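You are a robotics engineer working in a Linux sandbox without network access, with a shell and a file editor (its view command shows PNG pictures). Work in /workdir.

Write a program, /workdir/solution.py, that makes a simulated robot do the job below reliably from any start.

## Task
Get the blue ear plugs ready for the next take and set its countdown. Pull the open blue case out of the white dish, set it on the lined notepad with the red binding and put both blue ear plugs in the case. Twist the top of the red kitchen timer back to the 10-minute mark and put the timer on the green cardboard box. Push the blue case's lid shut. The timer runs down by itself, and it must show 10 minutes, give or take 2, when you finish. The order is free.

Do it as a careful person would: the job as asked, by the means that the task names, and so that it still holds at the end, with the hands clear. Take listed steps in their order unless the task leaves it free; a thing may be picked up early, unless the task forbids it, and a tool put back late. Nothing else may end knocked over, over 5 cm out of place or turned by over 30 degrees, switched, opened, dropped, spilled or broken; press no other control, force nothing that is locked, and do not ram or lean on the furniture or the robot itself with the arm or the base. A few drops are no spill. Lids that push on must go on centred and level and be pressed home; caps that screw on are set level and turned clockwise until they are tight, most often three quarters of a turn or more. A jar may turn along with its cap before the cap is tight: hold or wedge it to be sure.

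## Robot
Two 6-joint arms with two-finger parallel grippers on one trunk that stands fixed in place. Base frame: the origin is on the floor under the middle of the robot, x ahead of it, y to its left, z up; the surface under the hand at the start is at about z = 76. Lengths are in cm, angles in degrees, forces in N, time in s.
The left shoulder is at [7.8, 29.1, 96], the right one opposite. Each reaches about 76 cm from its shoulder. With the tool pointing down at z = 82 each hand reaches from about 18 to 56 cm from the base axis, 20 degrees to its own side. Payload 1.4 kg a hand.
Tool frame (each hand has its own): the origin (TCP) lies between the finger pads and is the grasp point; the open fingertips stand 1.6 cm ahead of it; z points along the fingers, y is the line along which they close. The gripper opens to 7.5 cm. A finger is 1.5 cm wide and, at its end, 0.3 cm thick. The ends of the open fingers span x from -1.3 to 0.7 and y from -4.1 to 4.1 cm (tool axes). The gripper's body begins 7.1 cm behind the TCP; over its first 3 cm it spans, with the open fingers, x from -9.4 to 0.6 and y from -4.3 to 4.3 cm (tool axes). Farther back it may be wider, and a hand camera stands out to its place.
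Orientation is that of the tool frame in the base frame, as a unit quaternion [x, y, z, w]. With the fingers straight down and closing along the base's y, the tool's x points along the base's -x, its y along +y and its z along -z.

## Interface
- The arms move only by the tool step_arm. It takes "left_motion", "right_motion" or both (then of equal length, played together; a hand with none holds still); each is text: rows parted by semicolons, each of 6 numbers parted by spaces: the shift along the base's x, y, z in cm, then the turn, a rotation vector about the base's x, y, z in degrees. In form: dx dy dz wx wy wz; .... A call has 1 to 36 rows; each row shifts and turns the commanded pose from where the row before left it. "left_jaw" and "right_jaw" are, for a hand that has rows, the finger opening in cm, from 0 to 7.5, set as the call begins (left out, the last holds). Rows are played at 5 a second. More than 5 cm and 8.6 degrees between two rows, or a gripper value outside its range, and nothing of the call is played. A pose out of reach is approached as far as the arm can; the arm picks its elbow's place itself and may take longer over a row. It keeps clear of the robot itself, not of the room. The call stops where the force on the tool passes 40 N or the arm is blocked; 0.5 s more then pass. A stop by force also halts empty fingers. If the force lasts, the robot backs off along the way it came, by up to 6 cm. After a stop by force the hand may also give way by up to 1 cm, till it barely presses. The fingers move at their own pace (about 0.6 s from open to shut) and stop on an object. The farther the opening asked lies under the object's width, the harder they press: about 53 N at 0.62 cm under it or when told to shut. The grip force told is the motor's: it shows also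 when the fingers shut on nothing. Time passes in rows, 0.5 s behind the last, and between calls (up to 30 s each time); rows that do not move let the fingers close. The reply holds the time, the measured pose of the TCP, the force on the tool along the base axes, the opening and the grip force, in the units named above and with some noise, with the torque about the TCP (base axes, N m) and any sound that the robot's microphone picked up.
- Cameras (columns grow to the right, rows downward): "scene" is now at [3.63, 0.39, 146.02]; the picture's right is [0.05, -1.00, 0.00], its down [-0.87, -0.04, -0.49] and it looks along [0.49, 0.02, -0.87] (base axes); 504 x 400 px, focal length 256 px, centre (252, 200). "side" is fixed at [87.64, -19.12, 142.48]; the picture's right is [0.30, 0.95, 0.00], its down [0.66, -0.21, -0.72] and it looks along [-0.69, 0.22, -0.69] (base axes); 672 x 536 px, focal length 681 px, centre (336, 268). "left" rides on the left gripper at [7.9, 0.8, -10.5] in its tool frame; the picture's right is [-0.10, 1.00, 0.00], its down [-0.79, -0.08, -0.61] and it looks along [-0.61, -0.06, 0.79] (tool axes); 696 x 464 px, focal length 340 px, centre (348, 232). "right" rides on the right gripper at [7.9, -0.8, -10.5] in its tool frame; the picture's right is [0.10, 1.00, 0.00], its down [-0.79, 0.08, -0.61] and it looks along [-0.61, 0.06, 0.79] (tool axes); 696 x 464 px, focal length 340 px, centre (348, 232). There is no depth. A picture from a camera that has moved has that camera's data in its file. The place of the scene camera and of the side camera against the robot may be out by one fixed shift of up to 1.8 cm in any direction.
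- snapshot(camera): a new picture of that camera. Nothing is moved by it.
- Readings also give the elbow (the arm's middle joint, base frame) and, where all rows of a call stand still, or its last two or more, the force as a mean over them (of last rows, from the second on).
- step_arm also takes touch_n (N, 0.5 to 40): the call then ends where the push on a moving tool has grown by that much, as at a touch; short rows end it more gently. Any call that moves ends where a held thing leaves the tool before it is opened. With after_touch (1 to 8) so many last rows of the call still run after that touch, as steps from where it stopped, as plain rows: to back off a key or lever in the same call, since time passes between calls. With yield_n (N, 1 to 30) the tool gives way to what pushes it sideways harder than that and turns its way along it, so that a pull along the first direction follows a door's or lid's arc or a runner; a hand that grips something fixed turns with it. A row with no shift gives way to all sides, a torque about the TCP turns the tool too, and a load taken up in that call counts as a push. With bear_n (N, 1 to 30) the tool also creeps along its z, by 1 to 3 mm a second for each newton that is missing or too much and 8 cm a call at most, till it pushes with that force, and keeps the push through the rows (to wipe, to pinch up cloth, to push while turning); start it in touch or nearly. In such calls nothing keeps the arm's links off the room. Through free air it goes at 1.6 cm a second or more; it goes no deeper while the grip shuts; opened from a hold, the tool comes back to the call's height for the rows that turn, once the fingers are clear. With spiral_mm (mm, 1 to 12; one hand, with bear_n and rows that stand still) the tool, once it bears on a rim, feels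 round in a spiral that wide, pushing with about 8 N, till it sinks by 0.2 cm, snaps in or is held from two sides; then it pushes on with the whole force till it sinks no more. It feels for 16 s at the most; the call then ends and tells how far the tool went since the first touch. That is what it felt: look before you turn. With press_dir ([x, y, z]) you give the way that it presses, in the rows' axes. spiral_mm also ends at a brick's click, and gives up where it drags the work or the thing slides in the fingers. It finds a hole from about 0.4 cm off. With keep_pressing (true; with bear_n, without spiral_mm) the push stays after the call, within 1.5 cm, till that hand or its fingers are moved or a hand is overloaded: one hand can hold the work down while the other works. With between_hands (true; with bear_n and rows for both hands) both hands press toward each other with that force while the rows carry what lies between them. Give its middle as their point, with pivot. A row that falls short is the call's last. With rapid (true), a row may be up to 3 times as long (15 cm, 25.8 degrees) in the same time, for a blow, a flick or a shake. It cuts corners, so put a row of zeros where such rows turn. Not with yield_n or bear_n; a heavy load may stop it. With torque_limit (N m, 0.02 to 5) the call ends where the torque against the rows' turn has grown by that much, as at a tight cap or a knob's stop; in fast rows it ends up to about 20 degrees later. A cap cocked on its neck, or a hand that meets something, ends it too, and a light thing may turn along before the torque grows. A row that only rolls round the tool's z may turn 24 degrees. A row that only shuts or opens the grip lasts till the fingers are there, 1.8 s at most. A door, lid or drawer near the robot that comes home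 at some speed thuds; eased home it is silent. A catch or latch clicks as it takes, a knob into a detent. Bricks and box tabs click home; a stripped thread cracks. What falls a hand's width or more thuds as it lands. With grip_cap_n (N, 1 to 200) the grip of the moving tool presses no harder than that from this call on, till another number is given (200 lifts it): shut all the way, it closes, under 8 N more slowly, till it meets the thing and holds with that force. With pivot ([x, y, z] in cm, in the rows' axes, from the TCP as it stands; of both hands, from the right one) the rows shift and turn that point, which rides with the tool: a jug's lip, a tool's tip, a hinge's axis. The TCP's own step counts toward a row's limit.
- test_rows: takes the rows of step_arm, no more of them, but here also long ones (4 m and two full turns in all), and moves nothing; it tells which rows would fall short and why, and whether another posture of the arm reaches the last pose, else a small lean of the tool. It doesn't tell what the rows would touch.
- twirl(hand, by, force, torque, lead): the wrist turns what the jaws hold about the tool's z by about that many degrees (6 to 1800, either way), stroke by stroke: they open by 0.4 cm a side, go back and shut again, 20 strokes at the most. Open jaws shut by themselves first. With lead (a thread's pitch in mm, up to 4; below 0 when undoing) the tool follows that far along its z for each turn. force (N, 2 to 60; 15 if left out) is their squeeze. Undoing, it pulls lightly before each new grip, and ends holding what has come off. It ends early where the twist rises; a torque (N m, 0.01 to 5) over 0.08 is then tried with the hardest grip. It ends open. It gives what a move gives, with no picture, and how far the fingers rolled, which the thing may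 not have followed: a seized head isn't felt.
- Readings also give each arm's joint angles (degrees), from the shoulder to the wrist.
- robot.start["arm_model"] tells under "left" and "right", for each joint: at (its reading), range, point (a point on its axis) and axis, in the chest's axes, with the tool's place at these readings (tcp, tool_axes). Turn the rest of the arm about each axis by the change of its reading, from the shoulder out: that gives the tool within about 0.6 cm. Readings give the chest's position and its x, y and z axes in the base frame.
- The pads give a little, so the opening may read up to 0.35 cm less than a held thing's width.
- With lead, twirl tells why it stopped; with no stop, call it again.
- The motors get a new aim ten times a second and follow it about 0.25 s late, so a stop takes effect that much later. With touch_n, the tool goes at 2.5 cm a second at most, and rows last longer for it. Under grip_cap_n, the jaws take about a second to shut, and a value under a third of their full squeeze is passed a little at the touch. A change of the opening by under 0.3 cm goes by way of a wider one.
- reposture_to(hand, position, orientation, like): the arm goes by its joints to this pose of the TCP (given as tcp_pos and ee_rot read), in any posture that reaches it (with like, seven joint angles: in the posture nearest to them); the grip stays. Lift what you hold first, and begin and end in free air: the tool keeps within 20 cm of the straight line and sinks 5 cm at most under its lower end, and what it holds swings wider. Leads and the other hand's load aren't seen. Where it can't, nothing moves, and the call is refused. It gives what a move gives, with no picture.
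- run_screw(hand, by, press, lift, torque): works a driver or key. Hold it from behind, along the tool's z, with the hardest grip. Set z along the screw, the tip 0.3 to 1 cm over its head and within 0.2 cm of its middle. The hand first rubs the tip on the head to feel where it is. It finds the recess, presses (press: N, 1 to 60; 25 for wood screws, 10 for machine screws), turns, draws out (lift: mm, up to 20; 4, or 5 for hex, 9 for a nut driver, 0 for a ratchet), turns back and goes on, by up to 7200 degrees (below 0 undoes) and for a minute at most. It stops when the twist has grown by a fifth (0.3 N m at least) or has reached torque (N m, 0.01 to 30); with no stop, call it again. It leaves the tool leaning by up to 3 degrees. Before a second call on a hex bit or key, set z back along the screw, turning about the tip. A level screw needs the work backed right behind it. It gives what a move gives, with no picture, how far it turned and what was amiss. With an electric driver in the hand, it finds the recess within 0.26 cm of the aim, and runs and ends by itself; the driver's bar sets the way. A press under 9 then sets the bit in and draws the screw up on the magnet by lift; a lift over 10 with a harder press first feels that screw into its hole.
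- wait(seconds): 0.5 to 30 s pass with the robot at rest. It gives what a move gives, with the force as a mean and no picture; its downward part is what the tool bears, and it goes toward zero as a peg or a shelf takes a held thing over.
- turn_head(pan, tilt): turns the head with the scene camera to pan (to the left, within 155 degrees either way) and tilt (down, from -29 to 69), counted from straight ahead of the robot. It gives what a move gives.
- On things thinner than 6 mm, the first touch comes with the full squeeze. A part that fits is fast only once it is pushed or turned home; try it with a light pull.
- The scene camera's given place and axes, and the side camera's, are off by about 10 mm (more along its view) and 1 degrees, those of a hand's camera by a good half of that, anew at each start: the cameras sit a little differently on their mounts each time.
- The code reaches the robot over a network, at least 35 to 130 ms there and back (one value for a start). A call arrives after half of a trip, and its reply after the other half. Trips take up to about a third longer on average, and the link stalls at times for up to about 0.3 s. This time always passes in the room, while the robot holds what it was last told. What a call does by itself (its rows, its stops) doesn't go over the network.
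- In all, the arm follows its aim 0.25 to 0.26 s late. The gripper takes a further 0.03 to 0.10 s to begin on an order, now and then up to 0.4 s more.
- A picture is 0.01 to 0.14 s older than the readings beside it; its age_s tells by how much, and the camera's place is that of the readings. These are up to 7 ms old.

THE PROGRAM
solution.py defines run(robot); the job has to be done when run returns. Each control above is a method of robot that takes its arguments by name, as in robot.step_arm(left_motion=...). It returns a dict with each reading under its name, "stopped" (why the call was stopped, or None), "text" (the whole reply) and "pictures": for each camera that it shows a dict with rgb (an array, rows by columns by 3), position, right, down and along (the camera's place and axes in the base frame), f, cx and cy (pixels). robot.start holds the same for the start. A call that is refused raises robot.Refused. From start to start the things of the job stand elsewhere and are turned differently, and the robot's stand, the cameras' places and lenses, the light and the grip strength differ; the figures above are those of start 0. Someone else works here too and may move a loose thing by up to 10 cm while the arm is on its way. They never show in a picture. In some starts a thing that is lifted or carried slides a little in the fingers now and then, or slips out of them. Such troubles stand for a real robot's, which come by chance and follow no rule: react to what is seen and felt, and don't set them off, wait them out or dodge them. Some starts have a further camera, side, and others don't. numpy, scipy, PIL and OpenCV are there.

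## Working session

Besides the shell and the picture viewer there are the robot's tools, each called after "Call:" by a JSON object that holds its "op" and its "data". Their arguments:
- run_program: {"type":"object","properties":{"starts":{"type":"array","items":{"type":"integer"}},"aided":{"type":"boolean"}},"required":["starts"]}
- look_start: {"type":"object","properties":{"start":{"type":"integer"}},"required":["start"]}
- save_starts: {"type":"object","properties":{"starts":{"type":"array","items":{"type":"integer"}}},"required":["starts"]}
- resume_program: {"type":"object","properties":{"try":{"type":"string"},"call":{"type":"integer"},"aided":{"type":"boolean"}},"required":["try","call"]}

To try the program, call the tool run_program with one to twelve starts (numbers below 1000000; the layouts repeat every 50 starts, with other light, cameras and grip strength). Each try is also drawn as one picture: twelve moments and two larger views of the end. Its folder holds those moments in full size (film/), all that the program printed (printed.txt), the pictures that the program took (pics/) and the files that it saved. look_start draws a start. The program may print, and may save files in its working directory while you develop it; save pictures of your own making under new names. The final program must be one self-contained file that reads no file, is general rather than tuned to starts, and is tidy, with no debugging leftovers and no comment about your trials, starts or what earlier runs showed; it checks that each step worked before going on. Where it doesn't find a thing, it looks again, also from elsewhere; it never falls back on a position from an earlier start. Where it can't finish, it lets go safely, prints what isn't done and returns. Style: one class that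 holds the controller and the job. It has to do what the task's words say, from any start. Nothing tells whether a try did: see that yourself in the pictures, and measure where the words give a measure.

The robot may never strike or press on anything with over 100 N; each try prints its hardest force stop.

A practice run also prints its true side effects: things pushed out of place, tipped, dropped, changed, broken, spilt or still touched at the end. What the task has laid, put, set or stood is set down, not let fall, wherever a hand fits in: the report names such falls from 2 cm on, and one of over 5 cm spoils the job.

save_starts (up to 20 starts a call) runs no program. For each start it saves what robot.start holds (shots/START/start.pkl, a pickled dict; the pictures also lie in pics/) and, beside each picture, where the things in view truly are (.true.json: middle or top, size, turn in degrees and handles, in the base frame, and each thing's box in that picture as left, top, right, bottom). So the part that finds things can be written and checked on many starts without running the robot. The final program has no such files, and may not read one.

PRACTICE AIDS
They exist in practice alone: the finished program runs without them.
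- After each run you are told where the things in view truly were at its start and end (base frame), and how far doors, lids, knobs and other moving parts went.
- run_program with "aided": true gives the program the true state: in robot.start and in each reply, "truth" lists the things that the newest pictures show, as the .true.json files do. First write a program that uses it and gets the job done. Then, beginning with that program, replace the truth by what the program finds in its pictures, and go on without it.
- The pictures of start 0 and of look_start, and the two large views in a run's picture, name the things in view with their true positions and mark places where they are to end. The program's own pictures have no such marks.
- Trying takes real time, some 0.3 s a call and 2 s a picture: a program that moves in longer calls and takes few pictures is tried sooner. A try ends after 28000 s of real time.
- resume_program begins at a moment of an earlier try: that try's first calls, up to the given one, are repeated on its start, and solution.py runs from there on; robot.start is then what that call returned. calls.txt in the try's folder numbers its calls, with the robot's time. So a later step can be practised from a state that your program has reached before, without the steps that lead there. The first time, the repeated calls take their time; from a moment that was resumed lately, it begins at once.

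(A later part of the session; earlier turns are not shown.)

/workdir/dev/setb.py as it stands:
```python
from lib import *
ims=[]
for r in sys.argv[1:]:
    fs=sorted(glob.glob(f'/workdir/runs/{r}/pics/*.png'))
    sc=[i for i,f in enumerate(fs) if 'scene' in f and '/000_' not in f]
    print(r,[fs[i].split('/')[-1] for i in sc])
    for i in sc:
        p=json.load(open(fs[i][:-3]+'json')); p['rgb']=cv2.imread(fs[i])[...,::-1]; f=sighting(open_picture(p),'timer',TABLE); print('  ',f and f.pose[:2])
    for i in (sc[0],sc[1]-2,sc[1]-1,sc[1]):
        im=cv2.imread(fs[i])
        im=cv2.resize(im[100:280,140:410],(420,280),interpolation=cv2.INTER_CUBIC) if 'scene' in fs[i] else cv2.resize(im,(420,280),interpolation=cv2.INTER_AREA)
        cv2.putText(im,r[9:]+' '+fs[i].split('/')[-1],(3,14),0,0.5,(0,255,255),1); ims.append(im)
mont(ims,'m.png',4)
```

View /workdir/dev/m.png

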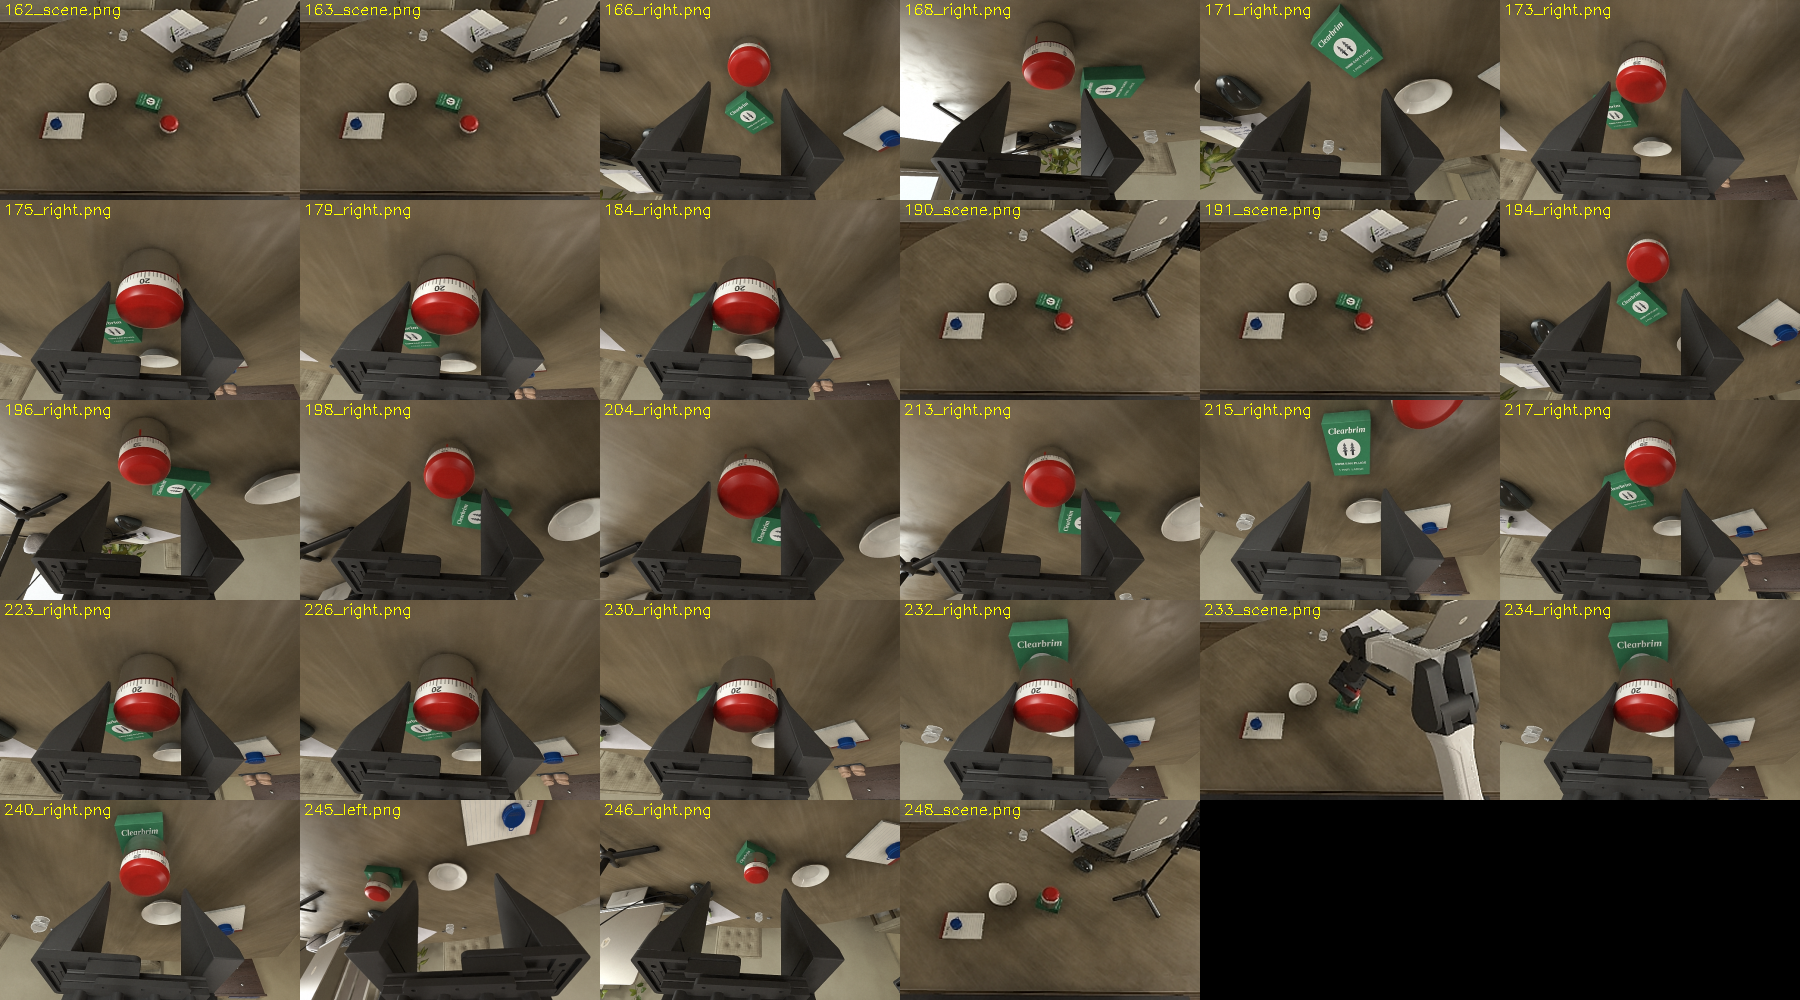

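Call:
{"op": "run_program", "data": {"starts": [1324,1326,1327,1329,1331,1333,1335,1336,1338,1340,1342,1347]}}

```text
start 1324: the program ran to its end; ended at 181 s after 155 calls; force stops 0; side effects: none; picture: runs/045_start1324/film.png
truly, at the start (base frame, cm): ear plug case middle [55.0, 14.0, 77.6], turned -90.0 degrees; test log pad middle [40.1, 15.8, 76.3], turned 157.0 degrees; two-flange ear plug middle [25.1, 22.1, 76.6], turned 154.0 degrees; two-flange ear plug middle [43.8, 4.0, 76.6], turned 43.0 degrees; dial middle [41.0, -10.0, 80.8], turned to 104.2 degrees (shut 0.0, open 355.0); kitchen timer middle [41.0, -10.0, 77.7], turned -90.0 degrees; large ear plug box middle [60.3, -6.3, 77.3], turned -27.0 degrees; ear plug case lid middle [51.7, 14.0, 80.1], turned to 120.0 degrees (shut 0.0, open 170.0); drying dish middle [55.0, 14.0, 77.2], turned -90.0 degrees; table tripod middle [55.1, -37.8, 94.2], turned -90.0 degrees
truly, at the end (base frame, cm): ear plug case middle [39.8, 15.6, 77.5], turned -113.0 degrees; test log pad middle [40.1, 15.8, 76.3], turned 157.0 degrees; two-flange ear plug middle [39.6, 15.1, 77.4], turned 132.0 degrees; two-flange ear plug middle [40.5, 16.0, 77.4], turned -50.0 degrees; dial middle [60.2, -6.4, 83.4], turned to 58.9 degrees (shut 0.0, open 355.0); kitchen timer middle [60.2, -6.4, 80.3], turned -80.0 degrees; large ear plug box middle [60.3, -6.3, 77.3], turned -27.0 degrees; ear plug case lid middle [39.9, 15.6, 78.7], turned to -0.0 degrees (shut 0.0, open 170.0); mobile phone middle [50.3, -45.5, 108.4], turned -112.0 degrees; table tripod middle [55.1, -37.8, 94.2], turned -90.0 degrees; pocket camera middle [55.0, -40.1, 109.4], turned -112.0 degrees; camera head middle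 [55.3, -39.6, 114.6], turned to -0.0 degrees (shut -45.0, open 45.0); camera swivel arm middle [55.6, -38.5, 114.3], turned to -0.0 degrees (shut -90.0, open 90.0); demonstration ear block middle [51.5, 68.4, 78.1], turned -90.0 degrees
truly, parts that move: dial turns from 0 (shut) to 355 (open) degrees: 104.2 at the start, 58.9 to 104.2 on the way, 58.9 at the end; ear plug case lid turns from 0 (shut) to 170 (open) degrees: 120 at the start, -0 to 120.3 on the way, -0 at the end; camera swivel arm turns from -90 (shut) to 90 (open) degrees: -0 at the start, -0 to -0 on the way, -0 at the end; right mouse button slides from 0 (shut) to 1 (open) mm: -0 at the start, -0 to -0 on the way, -0 at the end; camera head turns from -45 (shut) to 45 (open) degrees: -0 at the start, -0 to -0 on the way, -0 at the end; ear plug case lid turns from 0 (shut) to 170 (open) degrees: 120 at the start, 120 to 120 on the way, 120 at the end; ear plug case lid turns from 0 (shut) to 170 (open) degrees: 26 at the start, 26 to 26 on the way, 26 at the end; ear plug case lid turns from 0 (shut) to 170 (open) degrees: 120 at the start, 120 to 120 on the way, 120 at the end
Done; the timer shows 9.8 minutes.

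start 1326: the program ran to its end; ended at 215 s after 172 calls; force stops 0; side effects: none; picture: runs/045_start1326/film.png
truly, at the start (base frame, cm): ear plug case middle [50.0, 14.0, 77.6], turned -90.0 degrees; test log pad middle [24.3, 16.8, 76.3], turned -99.0 degrees; two-flange ear plug middle [22.4, 6.5, 76.6], turned 81.0 degrees; two-flange ear plug middle [25.5, -2.0, 76.6], turned -28.0 degrees; dial middle [36.0, -10.0, 80.8], turned to 104.2 degrees (shut 0.0, open 355.0); kitchen timer middle [36.0, -10.0, 77.7], turned -90.0 degrees; large ear plug box middle [57.1, -6.2, 77.3], turned -74.0 degrees; ear plug case lid middle [46.7, 14.0, 80.1], turned to 120.0 degrees (shut 0.0, open 170.0); drying dish middle [50.0, 14.0, 77.2], turned -90.0 degrees; table tripod middle [50.1, -37.7, 94.2], turned -90.0 degrees
truly, at the end (base frame, cm): ear plug case middle [29.1, 18.4, 77.5], turned -127.0 degrees; test log pad middle [24.3, 16.8, 76.3], turned -99.0 degrees; two-flange ear plug middle [28.5, 17.8, 77.5], turned -47.0 degrees; two-flange ear plug middle [29.1, 18.7, 77.4], turned -43.0 degrees; dial middle [57.0, -6.1, 83.4], turned to 59.2 degrees (shut 0.0, open 355.0); kitchen timer middle [57.0, -6.1, 80.3], turned -90.0 degrees; large ear plug box middle [57.1, -6.2, 77.3], turned -74.0 degrees; ear plug case lid middle [29.2, 18.4, 78.7], turned to -0.0 degrees (shut 0.0, open 170.0); mobile phone middle [45.3, -45.4, 108.4], turned -112.0 degrees; table tripod middle [50.1, -37.7, 94.2], turned -90.0 degrees; pocket camera middle [50.0, -40.1, 109.4], turned -112.0 degrees; camera head middle [50.3, -39.5, 114.6], turned to -0.0 degrees (shut -45.0, open 45.0); camera swivel arm middle [50.6, -38.5, 114.3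], turned to -0.0 degrees (shut -90.0, open 90.0); demonstration ear block middle [46.5, 68.4, 78.1], turned -90.0 degrees; camera cable middle [61.4, -33.1, 89.2]; laptop lid middle [70.4, -44.8, 96.6], turned to 113.5 degrees (shut 0.0, open 135.0)
truly, parts that move: dial turns from 0 (shut) to 355 (open) degrees: 104.2 at the start, 59.2 to 104.2 on the way, 59.2 at the end; ear plug case lid turns from 0 (shut) to 170 (open) degrees: 120 at the start, -0 to 120.2 on the way, -0 at the end; right mouse button slides from 0 (shut) to 1 (open) mm: -0 at the start, -0 to -0 on the way, -0 at the end; mouse wheel turns from 0 (shut) to 360 (open) degrees: -0 at the start, -0 to -0 on the way, -0 at the end; left mouse button slides from 0 (shut) to 1 (open) mm: -0 at the start, -0 to -0 on the way, -0 at the end; laptop power button slides from 0 (shut) to 1 (open) mm: -0 at the start, -0 to -0 on the way, -0 at the end; laptop lid turns from 0 (shut) to 135 (open) degrees: 113.5 at the start, 113.5 to 113.5 on the way, 113.5 at the end; camera head turns from -45 (shut) to 45 (open) degrees: -0 at the start, -0 to -0 on the way, -0 at the end
Done; the timer shows 9.9 minutes.

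start 1327: the program ran to its end; ended at 187 s after 153 calls; force stops 0; side effects: none; picture: runs/045_start1327/film.png
truly, at the start (base frame, cm): ear plug case middle [60.0, 14.0, 77.6], turned -90.0 degrees; test log pad middle [44.7, 11.2, 76.3], turned -173.0 degrees; two-flange ear plug middle [28.3, 10.4, 76.5], turned -125.0 degrees; two-flange ear plug middle [26.1, 1.9, 76.6], turned -69.0 degrees; dial middle [46.0, -10.0, 80.8], turned to 104.2 degrees (shut 0.0, open 355.0); kitchen timer middle [46.0, -10.0, 77.7], turned -90.0 degrees; large ear plug box middle [57.2, -23.7, 77.3], turned -101.0 degrees; ear plug case lid middle [56.7, 14.0, 80.1], turned to 120.0 degrees (shut 0.0, open 170.0); drying dish middle [60.0, 14.0, 77.2], turned -90.0 degrees; table tripod middle [60.1, -37.8, 94.2], turned -90.0 degrees; pocket camera middle [60.0, -40.1, 109.4], turned -112.0 degrees; camera swivel arm middle [60.6, -38.5, 114.3], turned to -0.0 degrees (shut -90.0, open 90.0); mobile phone middle [55.3, -45.5, 108.4], turned -112.0 degrees; camera head middle [60.3, -39.6, 114.6], turned to -0.0 degrees (shut -45.0, open 45.0)
truly, at the end (base frame, cm): ear plug case middle [44.5, 11.4, 77.5], turned -129.0 degrees; test log pad middle [44.7, 11.2, 76.3], turned -173.0 degrees; two-flange ear plug middle [44.7, 11.8, 77.4], turned -37.0 degrees; two-flange ear plug middle [44.3, 10.8, 77.4], turned -33.0 degrees; dial middle [57.0, -23.9, 83.4], turned to 60.0 degrees (shut 0.0, open 355.0); kitchen timer middle [57.0, -23.9, 80.3], turned -90.0 degrees; large ear plug box middle [57.2, -23.7, 77.3], turned -101.0 degrees; ear plug case lid middle [44.6, 11.3, 78.7], turned to -0.0 degrees (shut 0.0, open 170.0); mobile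 phone middle [55.3, -45.5, 108.4], turned -112.0 degrees; table tripod middle [60.1, -37.8, 94.2], turned -90.0 degrees; pocket camera middle [60.0, -40.1, 109.4], turned -112.0 degrees; camera head middle [60.3, -39.6, 114.6], turned to -0.0 degrees (shut -45.0, open 45.0); camera swivel arm middle [60.6, -38.5, 114.3], turned to -0.0 degrees (shut -90.0, open 90.0); demonstration ear block middle [56.5, 68.4, 78.1], turned -90.0 degrees
truly, parts that move: dial turns from 0 (shut) to 355 (open) degrees: 104.2 at the start, 60 to 104.2 on the way, 60 at the end; ear plug case lid turns from 0 (shut) to 170 (open) degrees: 120 at the start, -0 to 120.3 on the way, -0 at the end; camera swivel arm turns from -90 (shut) to 90 (open) degrees: -0 at the start, -0 to -0 on the way, -0 at the end; camera head turns from -45 (shut) to 45 (open) degrees: -0 at the start, -0 to -0 on the way, -0 at the end; right mouse button slides from 0 (shut) to 1 (open) mm: -0 at the start, -0 to -0 on the way, -0 at the end; ear plug case lid turns from 0 (shut) to 170 (open) degrees: 120 at the start, 120 to 120 on the way, 120 at the end; ear plug case lid turns from 0 (shut) to 170 (open) degrees: 26 at the start, 26 to 26 on the way, 26 at the end; ear plug case lid turns from 0 (shut) to 170 (open) degrees: 120 at the start, 120 to 120 on the way, 120 at the end
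Done; the timer shows 10.1 minutes.

start 1329: the program ran to its end; ended at 204 s after 163 calls; force stops 0; side effects: none; picture: runs/045_start1329/film.png
truly, at the start (base frame, cm): ear plug case middle [60.0, 4.0, 77.6], turned -90.0 degrees; test log pad middle [46.0, 4.0, 76.3], turned 0.0 degrees; two-flange ear plug middle [36.8, 10.4, 76.6], turned -74.0 degrees; two-flange ear plug middle [40.2, -6.1, 76.6], turned -62.0 degrees; dial middle [46.0, -20.0, 80.8], turned to 104.2 degrees (shut 0.0, open 355.0); kitchen timer middle [46.0, -20.0, 77.7], turned -90.0 degrees; large ear plug box middle [52.9, -32.3, 77.3], turned 60.0 degrees; ear plug case lid middle [56.7, 4.0, 80.1], turned to 120.0 degrees (shut 0.0, open 170.0); drying dish middle [60.0, 4.0, 77.2], turned -90.0 degrees
truly, at the end (base frame, cm): ear plug case middle [47.7, 6.7, 77.5], turned -128.0 degrees; test log pad middle [46.0, 4.0, 76.3], turned 0.0 degrees; two-flange ear plug middle [47.2, 6.1, 77.4], turned -38.0 degrees; two-flange ear plug middle [48.0, 6.9, 77.4], turned -34.0 degrees; dial middle [52.8, -32.7, 83.4], turned to 60.1 degrees (shut 0.0, open 355.0); kitchen timer middle [52.8, -32.7, 80.3], turned -100.0 degrees; large ear plug box middle [52.9, -32.3, 77.3], turned 61.0 degrees; ear plug case lid middle [47.7, 6.7, 78.7], turned to -0.0 degrees (shut 0.0, open 170.0); mobile phone middle [55.3, -55.5, 108.4], turned -112.0 degrees; table tripod middle [60.1, -47.8, 94.2], turned -90.0 degrees; pocket camera middle [60.0, -50.1, 109.4], turned -112.0 degrees; camera head middle [60.3, -49.6, 114.6], turned to -0.0 degrees (shut -45.0, open 45.0); camera swivel arm middle [60.6, -48.5, 114.3], turned to -0.0 degrees (shut -90.0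, open 90.0); demonstration ear block middle [56.5, 58.4, 78.1], turned -90.0 degrees
truly, parts that move: dial turns from 0 (shut) to 355 (open) degrees: 104.2 at the start, 60.1 to 104.2 on the way, 60.1 at the end; ear plug case lid turns from 0 (shut) to 170 (open) degrees: 120 at the start, -0 to 120.2 on the way, -0 at the end; camera head turns from -45 (shut) to 45 (open) degrees: -0 at the start, -0 to -0 on the way, -0 at the end; camera swivel arm turns from -90 (shut) to 90 (open) degrees: -0 at the start, -0 to -0 on the way, -0 at the end; ear plug case lid turns from 0 (shut) to 170 (open) degrees: 120 at the start, 120 to 120 on the way, 120 at the end; ear plug case lid turns from 0 (shut) to 170 (open) degrees: 26 at the start, 26 to 26 on the way, 26 at the end; right mouse button slides from 0 (shut) to 1 (open) mm: -0 at the start, -0 to -0 on the way, -0 at the end; ear plug case lid turns from 0 (shut) to 170 (open) degrees: 120 at the start, 120 to 120 on the way, 120 at the end
Done; the timer shows 10.1 minutes.

start 1331: the program ran to its end; ended at 208 s after 166 calls; force stops 0; side effects: none; picture: runs/045_start1331/film.png
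truly, at the start (base frame, cm): ear plug case middle [60.0, 9.0, 77.6], turned -90.0 degrees; test log pad middle [44.8, 3.0, 76.3], turned -180.0 degrees; two-flange ear plug middle [25.1, 1.3, 76.5], turned -111.0 degrees; two-flange ear plug middle [40.7, -7.3, 76.6], turned -155.0 degrees; dial middle [46.0, -15.0, 80.8], turned to 104.3 degrees (shut 0.0, open 355.0); kitchen timer middle [46.0, -15.0, 77.7], turned -90.0 degrees; large ear plug box middle [49.7, -27.9, 77.3], turned 86.0 degrees; ear plug case lid middle [56.7, 9.0, 80.1], turned to 120.0 degrees (shut 0.0, open 170.0); drying dish middle [60.0, 9.0, 77.2], turned -90.0 degrees; table tripod middle [60.1, -42.8, 94.2], turned -90.0 degrees
truly, at the end (base frame, cm): ear plug case middle [42.8, 6.6, 77.5], turned -119.0 degrees; test log pad middle [44.8, 3.0, 76.3], turned -180.0 degrees; two-flange ear plug middle [42.4, 5.9, 77.4], turned -30.0 degrees; two-flange ear plug middle [42.8, 7.0, 77.4], turned -26.0 degrees; dial middle [49.9, -28.0, 83.4], turned to 59.5 degrees (shut 0.0, open 355.0); kitchen timer middle [49.9, -28.0, 80.3], turned -100.0 degrees; large ear plug box middle [49.7, -27.9, 77.3], turned 86.0 degrees; ear plug case lid middle [42.8, 6.6, 78.7], turned to -0.0 degrees (shut 0.0, open 170.0); mobile phone middle [55.3, -50.5, 108.4], turned -112.0 degrees; table tripod middle [60.1, -42.8, 94.2], turned -90.0 degrees; pocket camera middle [60.0, -45.1, 109.4], turned -112.0 degrees; camera head middle [60.3, -44.6, 114.6], turned to -0.0 degrees (shut -45.0, open 45.0); camera swivel arm middle [60.6, -43.5, 114.3], turned to -0.0 degrees (shut -90.0, open 90.0); demonstration ear block middle [56.5, 63.4, 78.1], turned -90.0 degrees
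truly, parts that move: dial turns from 0 (shut) to 355 (open) degrees: 104.3 at the start, 59.5 to 104.3 on the way, 59.5 at the end; ear plug case lid turns from 0 (shut) to 170 (open) degrees: 120 at the start, -0 to 120.3 on the way, -0 at the end; camera swivel arm turns from -90 (shut) to 90 (open) degrees: -0 at the start, -0 to -0 on the way, -0 at the end; camera head turns from -45 (shut) to 45 (open) degrees: -0 at the start, -0 to -0 on the way, -0 at the end; ear plug case lid turns from 0 (shut) to 170 (open) degrees: 120 at the start, 120 to 120 on the way, 120 at the end; right mouse button slides from 0 (shut) to 1 (open) mm: -0 at the start, -0 to -0 on the way, -0 at the end; ear plug case lid turns from 0 (shut) to 170 (open) degrees: 26 at the start, 26 to 26 on the way, 26 at the end; ear plug case lid turns from 0 (shut) to 170 (open) degrees: 120 at the start, 120 to 120 on the way, 120 at the end
Done; the timer shows 10.0 minutes.

start 1333: the program ran to its end; ended at 233 s after 174 calls; force stops 0; side effects: none; picture: runs/045_start1333/film.png
truly, at the start (base frame, cm): ear plug case middle [55.0, 4.0, 77.6], turned -90.0 degrees; test log pad middle [40.0, 3.2, 76.3], turned 24.0 degrees; two-flange ear plug middle [29.6, -0.1, 76.6], turned -51.0 degrees; two-flange ear plug middle [29.7, -14.2, 76.6], turned -104.0 degrees; dial middle [41.0, -20.0, 80.8], turned to 104.2 degrees (shut 0.0, open 355.0); kitchen timer middle [41.0, -20.0, 77.7], turned -90.0 degrees; large ear plug box middle [61.7, -15.7, 77.3], turned 68.0 degrees; ear plug case lid middle [51.7, 4.0, 80.1], turned to 120.0 degrees (shut 0.0, open 170.0); drying dish middle [55.0, 4.0, 77.2], turned -90.0 degrees; table tripod middle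 [55.1, -47.8, 94.2], turned -90.0 degrees; pocket camera middle [55.0, -50.1, 109.4], turned -112.0 degrees
truly, at the end (base frame, cm): ear plug case middle [40.4, 7.0, 77.5], turned -122.0 degrees; test log pad middle [40.0, 3.2, 76.3], turned 24.0 degrees; two-flange ear plug middle [40.8, 7.5, 77.4], turned -31.0 degrees; two-flange ear plug middle [39.8, 6.6, 77.4], turned 128.0 degrees; dial middle [61.5, -15.7, 83.4], turned to 57.0 degrees (shut 0.0, open 355.0); kitchen timer middle [61.5, -15.7, 80.3], turned -81.0 degrees; large ear plug box middle [61.7, -15.7, 77.3], turned 68.0 degrees; ear plug case lid middle [40.5, 7.0, 78.7], turned to -0.0 degrees (shut 0.0, open 170.0); mobile phone middle [50.3, -55.5, 108.4], turned -112.0 degrees; table tripod middle [55.1, -47.8, 94.2], turned -90.0 degrees; pocket camera middle [55.0, -50.1, 109.4], turned -112.0 degrees; camera head middle [55.3, -49.6, 114.6], turned to -0.0 degrees (shut -45.0, open 45.0); camera swivel arm middle [55.6, -48.5, 114.3], turned to -0.0 degrees (shut -90.0, open 90.0); demonstration ear block middle [51.5, 58.4, 78.1], turned -90.0 degrees; camera cable middle [66.4, -43.1, 89.2]
truly, parts that move: dial turns from 0 (shut) to 355 (open) degrees: 104.2 at the start, 57 to 104.2 on the way, 57 at the end; ear plug case lid turns from 0 (shut) to 170 (open) degrees: 120 at the start, -0 to 120.1 on the way, -0 at the end; camera swivel arm turns from -90 (shut) to 90 (open) degrees: -0 at the start, -0 to -0 on the way, -0 at the end; camera head turns from -45 (shut) to 45 (open) degrees: -0 at the start, -0 to -0 on the way, -0 at the end; right mouse button slides from 0 (shut) to 1 (open) mm: -0 at the start, -0 to -0 on the way, -0 at the end; mouse wheel turns from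 0 (shut) to 360 (open) degrees: -0 at the start, -0 to -0 on the way, -0 at the end; ear plug case lid turns from 0 (shut) to 170 (open) degrees: 120 at the start, 120 to 120 on the way, 120 at the end; ear plug case lid turns from 0 (shut) to 170 (open) degrees: 26 at the start, 26 to 26 on the way, 26 at the end
Setback: the timer is not to be seen where it was
Done; the timer shows 9.5 minutes.

start 1335: the program ran to its end; ended at 197 s after 160 calls; force stops 0; side effects: none; picture: runs/045_start1335/film.png
truly, at the start (base frame, cm): ear plug case middle [60.0, 9.0, 77.6], turned -90.0 degrees; test log pad middle [43.9, 9.2, 76.3], turned -3.0 degrees; two-flange ear plug middle [37.7, 20.5, 76.6], turned 23.0 degrees; two-flange ear plug middle [30.3, -5.1, 76.6], turned 103.0 degrees; dial middle [46.0, -15.0, 80.8], turned to 104.2 degrees (shut 0.0, open 355.0); kitchen timer middle [46.0, -15.0, 77.7], turned -90.0 degrees; large ear plug box middle [59.4, -19.9, 77.3], turned 23.0 degrees; ear plug case lid middle [56.7, 9.0, 80.1], turned to 120.0 degrees (shut 0.0, open 170.0); drying dish middle [60.0, 9.0, 77.2], turned -90.0 degrees
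truly, at the end (base frame, cm): ear plug case middle [42.2, 6.3, 77.5], turned -125.0 degrees; test log pad middle [43.9, 9.2, 76.3], turned -3.0 degrees; two-flange ear plug middle [42.4, 6.0, 77.4], turned -22.0 degrees; two-flange ear plug middle [42.4, 7.1, 77.4], turned 164.0 degrees; dial middle [59.0, -20.0, 83.4], turned to 59.5 degrees (shut 0.0, open 355.0); kitchen timer middle [59.0, -20.0, 80.3], turned -90.0 degrees; large ear plug box middle [59.4, -19.9, 77.3], turned 23.0 degrees; ear plug case lid middle [42.3, 6.3, 78.7], turned to -0.0 degrees (shut 0.0, open 170.0); mobile phone middle [55.3, -50.4, 108.4], turned -112.0 degrees; table tripod middle [60.1, -42.7, 94.2], turned -90.0 degrees; pocket camera middle [60.0, -45.1, 109.4], turned -112.0 degrees; camera head middle [60.3, -44.5, 114.6], turned to -0.0 degrees (shut -45.0, open 45.0); camera swivel arm middle [60.6, -43.5, 114.3], turned to -0.0 degrees (shut -90.0, open 90.0); demonstration ear block middle [56.5, 63.4, 78.1], turned -90.0 degrees
truly, parts that move: dial turns from 0 (shut) to 355 (open) degrees: 104.2 at the start, 59.5 to 104.2 on the way, 59.5 at the end; ear plug case lid turns from 0 (shut) to 170 (open) degrees: 120 at the start, -0 to 120.2 on the way, -0 at the end; camera swivel arm turns from -90 (shut) to 90 (open) degrees: -0 at the start, -0 to -0 on the way, -0 at the end; camera head turns from -45 (shut) to 45 (open) degrees: -0 at the start, -0 to -0 on the way, -0 at the end; ear plug case lid turns from 0 (shut) to 170 (open) degrees: 120 at the start, 120 to 120 on the way, 120 at the end; ear plug case lid turns from 0 (shut) to 170 (open) degrees: 26 at the start, 26 to 26 on the way, 26 at the end; right mouse button slides from 0 (shut) to 1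 (open) mm: -0 at the start, -0 to -0 on the way, -0 at the end; ear plug case lid turns from 0 (shut) to 170 (open) degrees: 120 at the start, 120 to 120 on the way, 120 at the end
Done; the timer shows 9.9 minutes.

start 1336: the program ran to its end; ended at 183 s after 155 calls; force stops 0; side effects: none; picture: runs/045_start1336/film.png
truly, at the start (base frame, cm): ear plug case middle [55.0, 14.0, 77.6], turned -90.0 degrees; test log pad middle [36.6, 15.5, 76.3], turned 93.0 degrees; two-flange ear plug middle [36.0, 2.8, 76.5], turned 49.0 degrees; two-flange ear plug middle [30.8, 4.3, 76.6], turned 174.0 degrees; dial middle [41.0, -10.0, 80.8], turned to 104.1 degrees (shut 0.0, open 355.0); kitchen timer middle [41.0, -10.0, 77.7], turned -90.0 degrees; large ear plug box middle [56.3, -11.9, 77.3], turned -135.0 degrees; ear plug case lid middle [51.7, 14.0, 80.1], turned to 120.0 degrees (shut 0.0, open 170.0); table tripod middle [55.1, -37.8, 94.2], turned -90.0 degrees; pocket camera middle [55.0, -40.1, 109.4], turned -112.0 degrees; demonstration ear block middle [51.5, 68.4, 78.1], turned -90.0 degrees; camera swivel arm middle [55.6, -38.5, 114.3], turned to -0.0 degrees (shut -90.0, open 90.0); mobile phone middle [50.3, -45.5, 108.4], turned -112.0 degrees; small camera plug middle [57.7, -41.2, 105.9], turned -112.0 degrees; camera head middle [55.3, -39.6, 114.6], turned to -0.0 degrees (shut -45.0, open 45.0); drying dish middle [55.0, 14.0, 77.2], turned -90.0 degrees
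truly, at the end (base frame, cm): ear plug case middle [36.5, 17.4, 77.5], turned -108.0 degrees; test log pad middle [36.6, 15.5, 76.3], turned 93.0 degrees; two-flange ear plug middle [36.8, 18.1, 77.4], turned 159.0 degrees; two-flange ear plug middle [36.7, 17.0, 77.4], turned 160.0 degrees; dial middle [55.8, -12.3, 83.4], turned to 55.5 degrees (shut 0.0, open 355.0); kitchen timer middle [55.8, -12.3, 80.3], turned -79.0 degrees; large ear plug box middle [56.3, -11.9, 77.3], turned -135.0 degrees; ear plug case lid middle [36.5, 17.4, 78.7], turned to -0.0 degrees (shut 0.0, open 170.0); mobile phone middle [50.3, -45.5, 108.4], turned -112.0 degrees; table tripod middle [55.1, -37.8, 94.2], turned -90.0 degrees; pocket camera middle [55.0, -40.1, 109.4], turned -112.0 degrees; small camera plug middle [57.7, -41.2, 105.9], turned -112.0 degrees; camera head middle [55.3, -39.6, 114.6], turned to -0.0 degrees (shut -45.0, open 45.0); camera swivel arm middle [55.6, -38.5, 114.3], turned to -0.0 degrees (shut -90.0, open 90.0); demonstration ear block middle [51.5, 68.4, 78.1], turned -90.0 degrees; camera cable middle [66.4, -33.1, 89.2]
truly, parts that move: dial turns from 0 (shut) to 355 (open) degrees: 104.1 at the start, 55.5 to 104.1 on the way, 55.5 at the end; ear plug case lid turns from 0 (shut) to 170 (open) degrees: 120 at the start, -0 to 120.2 on the way, -0 at the end; camera swivel arm turns from -90 (shut) to 90 (open) degrees: -0 at the start, -0 to -0 on the way, -0 at the end; camera head turns from -45 (shut) to 45 (open) degrees: -0 at the start, -0 to -0 on the way, -0 at the end; ear plug case lid turns from 0 (shut) to 170 (open) degrees: 120 at the start, 120 to 120 on the way, 120 at the end; ear plug case lid turns from 0 (shut) to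 170 (open) degrees: 26 at the start, 26 to 26 on the way, 26 at the end; ear plug case lid turns from 0 (shut) to 170 (open) degrees: 120 at the start, 120 to 120 on the way, 120 at the end; ear plug case lid turns from 0 (shut) to 170 (open) degrees: 120 at the start, 120 to 120 on the way, 120 at the end
Done; the timer shows 9.3 minutes.

start 1338: the program ran to its end; ended at 210 s after 168 calls; force stops 0; side effects: none; picture: runs/045_start1338/film.png
truly, at the start (base frame, cm): ear plug case middle [60.0, 4.0, 77.6], turned -90.0 degrees; test log pad middle [43.1, 7.7, 76.3], turned 100.0 degrees; two-flange ear plug middle [30.4, 11.6, 76.6], turned -160.0 degrees; two-flange ear plug middle [26.7, 0.9, 76.6], turned 85.0 degrees; dial middle [46.0, -20.0, 80.8], turned to 104.2 degrees (shut 0.0, open 355.0); kitchen timer middle [46.0, -20.0, 77.7], turned -90.0 degrees; large ear plug box middle [59.0, -33.1, 77.3], turned -73.0 degrees; ear plug case lid middle [56.7, 4.0, 80.1], turned to 120.0 degrees (shut 0.0, open 170.0); drying dish middle [60.0, 4.0, 77.2], turned -90.0 degrees
truly, at the end (base frame, cm): ear plug case middle [45.4, 11.1, 77.5], turned -113.0 degrees; test log pad middle [43.1, 7.6, 76.3], turned 100.0 degrees; two-flange ear plug middle [45.3, 11.4, 77.4], turned 157.0 degrees; two-flange ear plug middle [45.2, 10.3, 77.4], turned 163.0 degrees; dial middle [58.8, -33.1, 83.4], turned to 59.7 degrees (shut 0.0, open 355.0); kitchen timer middle [58.8, -33.1, 80.3], turned -100.0 degrees; large ear plug box middle [59.0, -33.1, 77.3], turned -73.0 degrees; ear plug case lid middle [45.5, 11.1, 78.7], turned to -0.0 degrees (shut 0.0, open 170.0); mobile phone middle [55.3, -55.5, 108.4], turned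 -112.0 degrees; table tripod middle [60.1, -47.8, 94.2], turned -90.0 degrees; pocket camera middle [60.0, -50.1, 109.4], turned -112.0 degrees; camera head middle [60.3, -49.6, 114.6], turned to -0.0 degrees (shut -45.0, open 45.0); camera swivel arm middle [60.6, -48.5, 114.3], turned to -0.0 degrees (shut -90.0, open 90.0); demonstration ear block middle [56.5, 58.4, 78.1], turned -90.0 degrees
truly, parts that move: dial turns from 0 (shut) to 355 (open) degrees: 104.2 at the start, 59.7 to 104.2 on the way, 59.7 at the end; ear plug case lid turns from 0 (shut) to 170 (open) degrees: 120 at the start, -0 to 120.2 on the way, -0 at the end; camera swivel arm turns from -90 (shut) to 90 (open) degrees: -0 at the start, -0 to -0 on the way, -0 at the end; camera head turns from -45 (shut) to 45 (open) degrees: -0 at the start, -0 to -0 on the way, -0 at the end; ear plug case lid turns from 0 (shut) to 170 (open) degrees: 120 at the start, 120 to 120 on the way, 120 at the end; ear plug case lid turns from 0 (shut) to 170 (open) degrees: 26 at the start, 26 to 26 on the way, 26 at the end; right mouse button slides from 0 (shut) to 1 (open) mm: -0 at the start, -0 to -0 on the way, -0 at the end; ear plug case lid turns from 0 (shut) to 170 (open) degrees: 120 at the start, 120 to 120 on the way, 120 at the end
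Done; the timer shows 10.0 minutes.

start 1340: the program ran to its end; ended at 204 s after 158 calls; force stops 0; side effects: none; picture: runs/045_start1340/film.png
truly, at the start (base frame, cm): ear plug case middle [55.0, 9.0, 77.6], turned -90.0 degrees; test log pad middle [42.0, -1.4, 76.3], turned -175.0 degrees; two-flange ear plug middle [37.1, 13.0, 76.5], turned -114.0 degrees; two-flange ear plug middle [30.0, 7.7, 76.6], turned -50.0 degrees; dial middle [41.0, -15.0, 80.8], turned to 104.2 degrees (shut 0.0, open 355.0); kitchen timer middle [41.0, -15.0, 77.7], turned -90.0 degrees; large ear plug box middle [50.6, -24.2, 77.3], turned 167.0 degrees; ear plug case lid middle [51.7, 9.0, 80.1], turned to 120.0 degrees (shut 0.0, open 170.0); drying dish middle [55.0, 9.0, 77.2], turned -90.0 degrees
truly, at the end (base frame, cm): ear plug case middle [42.6, -3.6, 77.5], turned -129.0 degrees; test log pad middle [42.0, -1.4, 76.3], turned -175.0 degrees; two-flange ear plug middle [42.9, -3.0, 77.4], turned -39.0 degrees; two-flange ear plug middle [42.0, -4.2, 77.4], turned 144.0 degrees; dial middle [50.4, -24.3, 83.4], turned to 59.7 degrees (shut 0.0, open 355.0); kitchen timer middle [50.4, -24.3, 80.3], turned -90.0 degrees; large ear plug box middle [50.6, -24.2, 77.3], turned 167.0 degrees; ear plug case lid middle [42.6, -3.6, 78.7], turned to -0.0 degrees (shut 0.0, open 170.0); mobile phone middle [50.3, -50.5, 108.4], turned -112.0 degrees; table tripod middle [55.1, -42.8, 94.2], turned -90.0 degrees; pocket camera middle [55.0, -45.1, 109.4], turned -112.0 degrees; camera head middle [55.3, -44.6, 114.6], turned to -0.0 degrees (shut -45.0, open 45.0); camera swivel arm middle [55.6, -43.5, 114.3], turned to -0.0 degrees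 (shut -90.0, open 90.0); demonstration ear block middle [51.5, 63.4, 78.1], turned -90.0 degrees; camera cable middle [66.4, -38.1, 89.2]
truly, parts that move: dial turns from 0 (shut) to 355 (open) degrees: 104.2 at the start, 59.7 to 104.2 on the way, 59.7 at the end; ear plug case lid turns from 0 (shut) to 170 (open) degrees: 120 at the start, -0 to 120.6 on the way, -0 at the end; camera swivel arm turns from -90 (shut) to 90 (open) degrees: -0 at the start, -0 to -0 on the way, -0 at the end; camera head turns from -45 (shut) to 45 (open) degrees: -0 at the start, -0 to -0 on the way, -0 at the end; right mouse button slides from 0 (shut) to 1 (open) mm: -0 at the start, -0 to -0 on the way, -0 at the end; ear plug case lid turns from 0 (shut) to 170 (open) degrees: 120 at the start, 120 to 120 on the way, 120 at the end; ear plug case lid turns from 0 (shut) to 170 (open) degrees: 26 at the start, 26 to 26 on the way, 26 at the end; ear plug case lid turns from 0 (shut) to 170 (open) degrees: 120 at the start, 120 to 120 on the way, 120 at the end
Done; the timer shows 10.1 minutes.

start 1342: the program ran to its end; ended at 206 s after 160 calls; force stops 0; side effects: none; picture: runs/045_start1342/film.png
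truly, at the start (base frame, cm): ear plug case middle [55.0, 14.0, 77.6], turned -90.0 degrees; test log pad middle [39.6, 15.5, 76.3], turned -91.0 degrees; two-flange ear plug middle [30.0, 24.1, 76.6], turned 140.0 degrees; two-flange ear plug middle [21.7, 4.0, 76.6], turned 76.0 degrees; dial middle [41.0, -10.0, 80.8], turned to 104.2 degrees (shut 0.0, open 355.0); kitchen timer middle [41.0, -10.0, 77.7], turned -90.0 degrees; large ear plug box middle [61.7, -14.1, 77.3], turned 173.0 degrees; ear plug case lid middle [51.7, 14.0, 80.1], turned to 120.0 degrees (shut 0.0, open 170.0); drying dish middle [55.0, 14.0, 77.2], turned -90.0 degrees; table tripod middle [55.1, -37.8, 94.2], turned -90.0 degrees
truly, at the end (base frame, cm): ear plug case middle [42.9, 13.1, 77.5], turned -110.0 degrees; test log pad middle [39.6, 15.5, 76.3], turned -91.0 degrees; two-flange ear plug middle [43.1, 13.4, 77.4], turned 164.0 degrees; two-flange ear plug middle [42.6, 12.4, 77.4], turned -21.0 degrees; dial middle [61.5, -14.3, 83.4], turned to 60.1 degrees (shut 0.0, open 355.0); kitchen timer middle [61.5, -14.3, 80.3], turned -79.0 degrees; large ear plug box middle [61.7, -14.1, 77.3], turned 173.0 degrees; ear plug case lid middle [42.9, 13.1, 78.7], turned to -0.0 degrees (shut 0.0, open 170.0); mobile phone middle [50.3, -45.5, 108.4], turned -112.0 degrees; table tripod middle [55.1, -37.8, 94.2], turned -90.0 degrees; pocket camera middle [55.0, -40.1, 109.4], turned -112.0 degrees; camera head middle [55.3, -39.6, 114.6], turned to -0.0 degrees (shut -45.0, open 45.0); camera swivel arm middle [55.6, -38.5, 114.3], turned to -0.0 degrees (shut -90.0, open 90.0); demonstration ear block middle [51.5, 68.4, 78.1], turned -90.0 degrees; camera cable middle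 [66.4, -33.1, 89.2]
truly, parts that move: dial turns from 0 (shut) to 355 (open) degrees: 104.2 at the start, 60.1 to 104.2 on the way, 60.1 at the end; ear plug case lid turns from 0 (shut) to 170 (open) degrees: 120 at the start, -0 to 120.2 on the way, -0 at the end; right mouse button slides from 0 (shut) to 1 (open) mm: -0 at the start, -0 to -0 on the way, -0 at the end; mouse wheel turns from 0 (shut) to 360 (open) degrees: -0 at the start, -0 to -0 on the way, -0 at the end; left mouse button slides from 0 (shut) to 1 (open) mm: -0 at the start, -0 to -0 on the way, -0 at the end; camera head turns from -45 (shut) to 45 (open) degrees: -0 at the start, -0 to -0 on the way, -0 at the end; camera swivel arm turns from -90 (shut) to 90 (open) degrees: -0 at the start, -0 to -0 on the way, -0 at the end; ear plug case lid turns from 0 (shut) to 170 (open) degrees: 120 at the start, 120 to 120 on the way, 120 at the end
Done; the timer shows 10.0 minutes.

start 1347: the program ran to its end; ended at 199 s after 152 calls; force stops 0; side effects: none; picture: runs/045_start1347/film.png
truly, at the start (base frame, cm): ear plug case middle [50.0, 9.0, 77.6], turned -90.0 degrees; test log pad middle [32.8, 5.8, 76.3], turned 176.0 degrees; two-flange ear plug middle [26.1, 18.4, 76.6], turned -28.0 degrees; two-flange ear plug middle [18.3, 10.2, 76.6], turned 33.0 degrees; dial middle [36.0, -15.0, 80.8], turned to 104.1 degrees (shut 0.0, open 355.0); kitchen timer middle [36.0, -15.0, 77.7], turned -90.0 degrees; large ear plug box middle [54.4, -13.3, 77.3], turned -20.0 degrees; ear plug case lid middle [46.7, 9.0, 80.1], turned to 120.0 degrees (shut 0.0, open 170.0); drying dish middle [50.0, 9.0, 77.2], turned -90.0 degrees; table tripod middle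 [50.1, -42.8, 94.2], turned -90.0 degrees; pocket camera middle [50.0, -45.1, 109.4], turned -112.0 degrees; camera swivel arm middle [50.6, -43.5, 114.3], turned to -0.0 degrees (shut -90.0, open 90.0); camera head middle [50.3, -44.6, 114.6], turned to -0.0 degrees (shut -45.0, open 45.0); camera cable middle [61.4, -38.1, 89.2]; mobile phone middle [45.3, -50.5, 108.4], turned -112.0 degrees; right mouse button middle [64.8, -25.4, 78.5], slid to -0.0 (shut 0.0, open 0.1)
truly, at the end (base frame, cm): ear plug case middle [35.0, 3.9, 77.5], turned -131.0 degrees; test log pad middle [32.8, 5.8, 76.3], turned 176.0 degrees; two-flange ear plug middle [35.3, 4.1, 77.4], turned -40.0 degrees; two-flange ear plug middle [34.6, 3.2, 77.4], turned -26.0 degrees; dial middle [54.3, -13.4, 83.4], turned to 59.2 degrees (shut 0.0, open 355.0); kitchen timer middle [54.3, -13.4, 80.3], turned -80.0 degrees; large ear plug box middle [54.4, -13.3, 77.3], turned -20.0 degrees; ear plug case lid middle [35.1, 3.8, 78.7], turned to -0.0 degrees (shut 0.0, open 170.0); mobile phone middle [45.3, -50.5, 108.4], turned -112.0 degrees; table tripod middle [50.1, -42.8, 94.2], turned -90.0 degrees; pocket camera middle [50.0, -45.1, 109.4], turned -112.0 degrees; camera head middle [50.3, -44.6, 114.6], turned to -0.0 degrees (shut -45.0, open 45.0); camera swivel arm middle [50.6, -43.5, 114.3], turned to -0.0 degrees (shut -90.0, open 90.0); demonstration ear block middle [46.5, 63.4, 78.1], turned -90.0 degrees; camera cable middle [61.4, -38.1, 89.2]; laptop lid middle [70.3, -49.8, 96.6], turned to 113.5 degrees (shut 0.0, open 135.0)
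truly, parts that move: dial turns from 0 (shut) to 355 (open) degrees: 104.1 at the start, 59.2 to 104.1 on the way, 59.2 at the end; ear plug case lid turns from 0 (shut) to 170 (open) degrees: 120 at the start, -0 to 120.3 on the way, -0 at the end; camera swivel arm turns from -90 (shut) to 90 (open) degrees: -0 at the start, -0 to -0 on the way, -0 at the end; camera head turns from -45 (shut) to 45 (open) degrees: -0 at the start, -0 to -0 on the way, -0 at the end; right mouse button slides from 0 (shut) to 1 (open) mm: -0 at the start, -0 to -0 on the way, -0 at the end; laptop lid turns from 0 (shut) to 135 (open) degrees: 113.5 at the start, 113.5 to 113.5 on the way, 113.5 at the end; ear plug case lid turns from 0 (shut) to 170 (open) degrees: 120 at the start, 120 to 120 on the way, 120 at the end; ear plug case lid turns from 0 (shut) to 170 (open) degrees: 26 at the start, 26 to 26 on the way, 26 at the end
Done; the timer shows 9.9 minutes.
```

```bash
cd /workdir/dev; python3 setb.py 045_start1333 044_start1215; cd /workdir; cmp solution.py runs/045_start1347/solution.py && cmp solution.py runs/043_start1041/solution.py && echo same; grep -nE "DEV|truth|open\(|pickle|say\(|sleep|TODO|trial|start [0-9]" solution.py; grep -nE "^class |^def run|^import|^from" solution.py; grep -n "#" solution.py; tail -32 solution.py
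```

```text
045_start1333 ['012_scene.png', '031_scene.png', '165_scene.png', '166_scene.png', '186_scene.png', '201_scene.png']
   [ 39.98 -20.9 ]
   [ 39.97 -20.92]
   [ 34.44 -26.32]
   [ 34.44 -26.3 ]
   None
   [ 62.71 -17.36]
044_start1215 ['012_scene.png', '019_scene.png', '034_scene.png', '137_scene.png', '165_scene.png', '166_scene.png', '185_scene.png', '200_scene.png']
   [ 35.51 -16.11]
   [ 35.51 -16.12]
   [ 35.52 -16.13]
   [ 35.51 -16.11]
   [ 38.74 -11.64]
   [ 38.73 -11.62]
   [ 59.22 -13.9 ]
   [ 60.76 -12.44]
same
7:from collections import Counter
8:from itertools import product
9:from types import SimpleNamespace
11:import cv2
12:import numpy as np
13:from scipy.ndimage import gaussian_filter1d, map_coordinates
14:from scipy.spatial import ConvexHull
15:from scipy.spatial.transform import Rotation
622:class EarPlugJob:
1658:def run(robot):
29:# ---------------------------------------------------------------- geometry
121:# ---------------------------------------------------------------- arms
125:# An arm's errors: joint offsets, joint gains, shift and tilt of its foot, and the joints' present play.
182:# ---------------------------------------------------------------- shapes
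183:# A thing's pose is x, y, z, yaw and a bend: the case's lid angle or a plug's tilt.
268:# ---------------------------------------------------------------- pictures
538:# ---------------------------------------------------------------- the timer's scale
604:# ---------------------------------------------------------------- the controller and the job
613:# Where the left hand searches from (x, y, yaw, lean); the right one mirrors it.
659:    # ------------------------------------------------------------ moving
780:    # ------------------------------------------------------------ seeing
928:    # ------------------------------------------------------------ planning
1000:    # ------------------------------------------------------------ finding and handling
1108:    # ------------------------------------------------------------ the case
1163:    # ------------------------------------------------------------ the plugs
1318:    # ------------------------------------------------------------ the lid
1375:    # ------------------------------------------------------------ the timer
1597:    # ------------------------------------------------------------ the job

    def check_all(self):
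        """Take the hands away and see that everything is still where it was put."""
        for hand in HANDS:
            self.park(hand)
        self.survey()

    def work(self):
        self.get_ready()
        while step := self.next_step():
            self.tries[step] += 1
            try:
                step()
                if not self.next_step():
                    self.check_all()
            except self.troubles as trouble:
                print('Setback:', trouble)
                self.recover()

    def run(self):
        try:
            self.work()
        except self.troubles as trouble:
            print('Giving up:', trouble)
        if self.to_do():
            print('Not done:', '; '.join(self.to_do().values()))
        else:
            print(f'Done; the timer shows {self.minutes():.1f} minutes.')


def run(robot):
    EarPlugJob(robot).run()
```

View /workdir/dev/m.png

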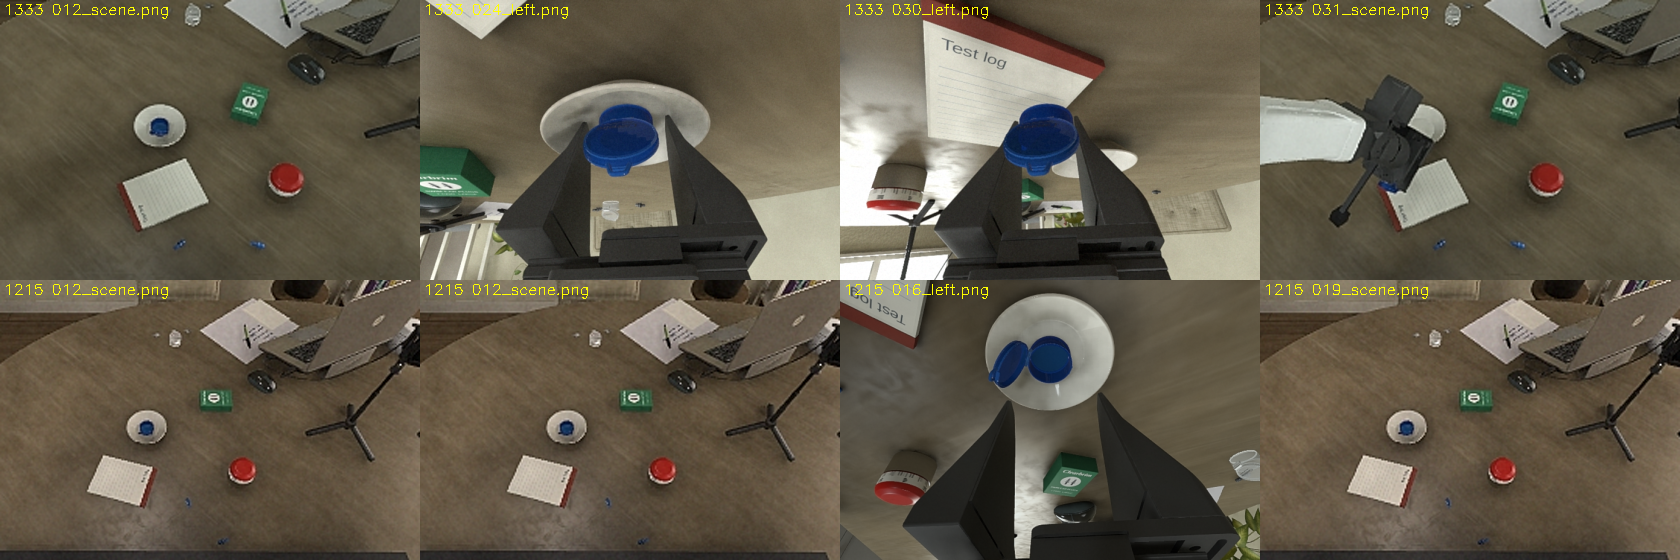

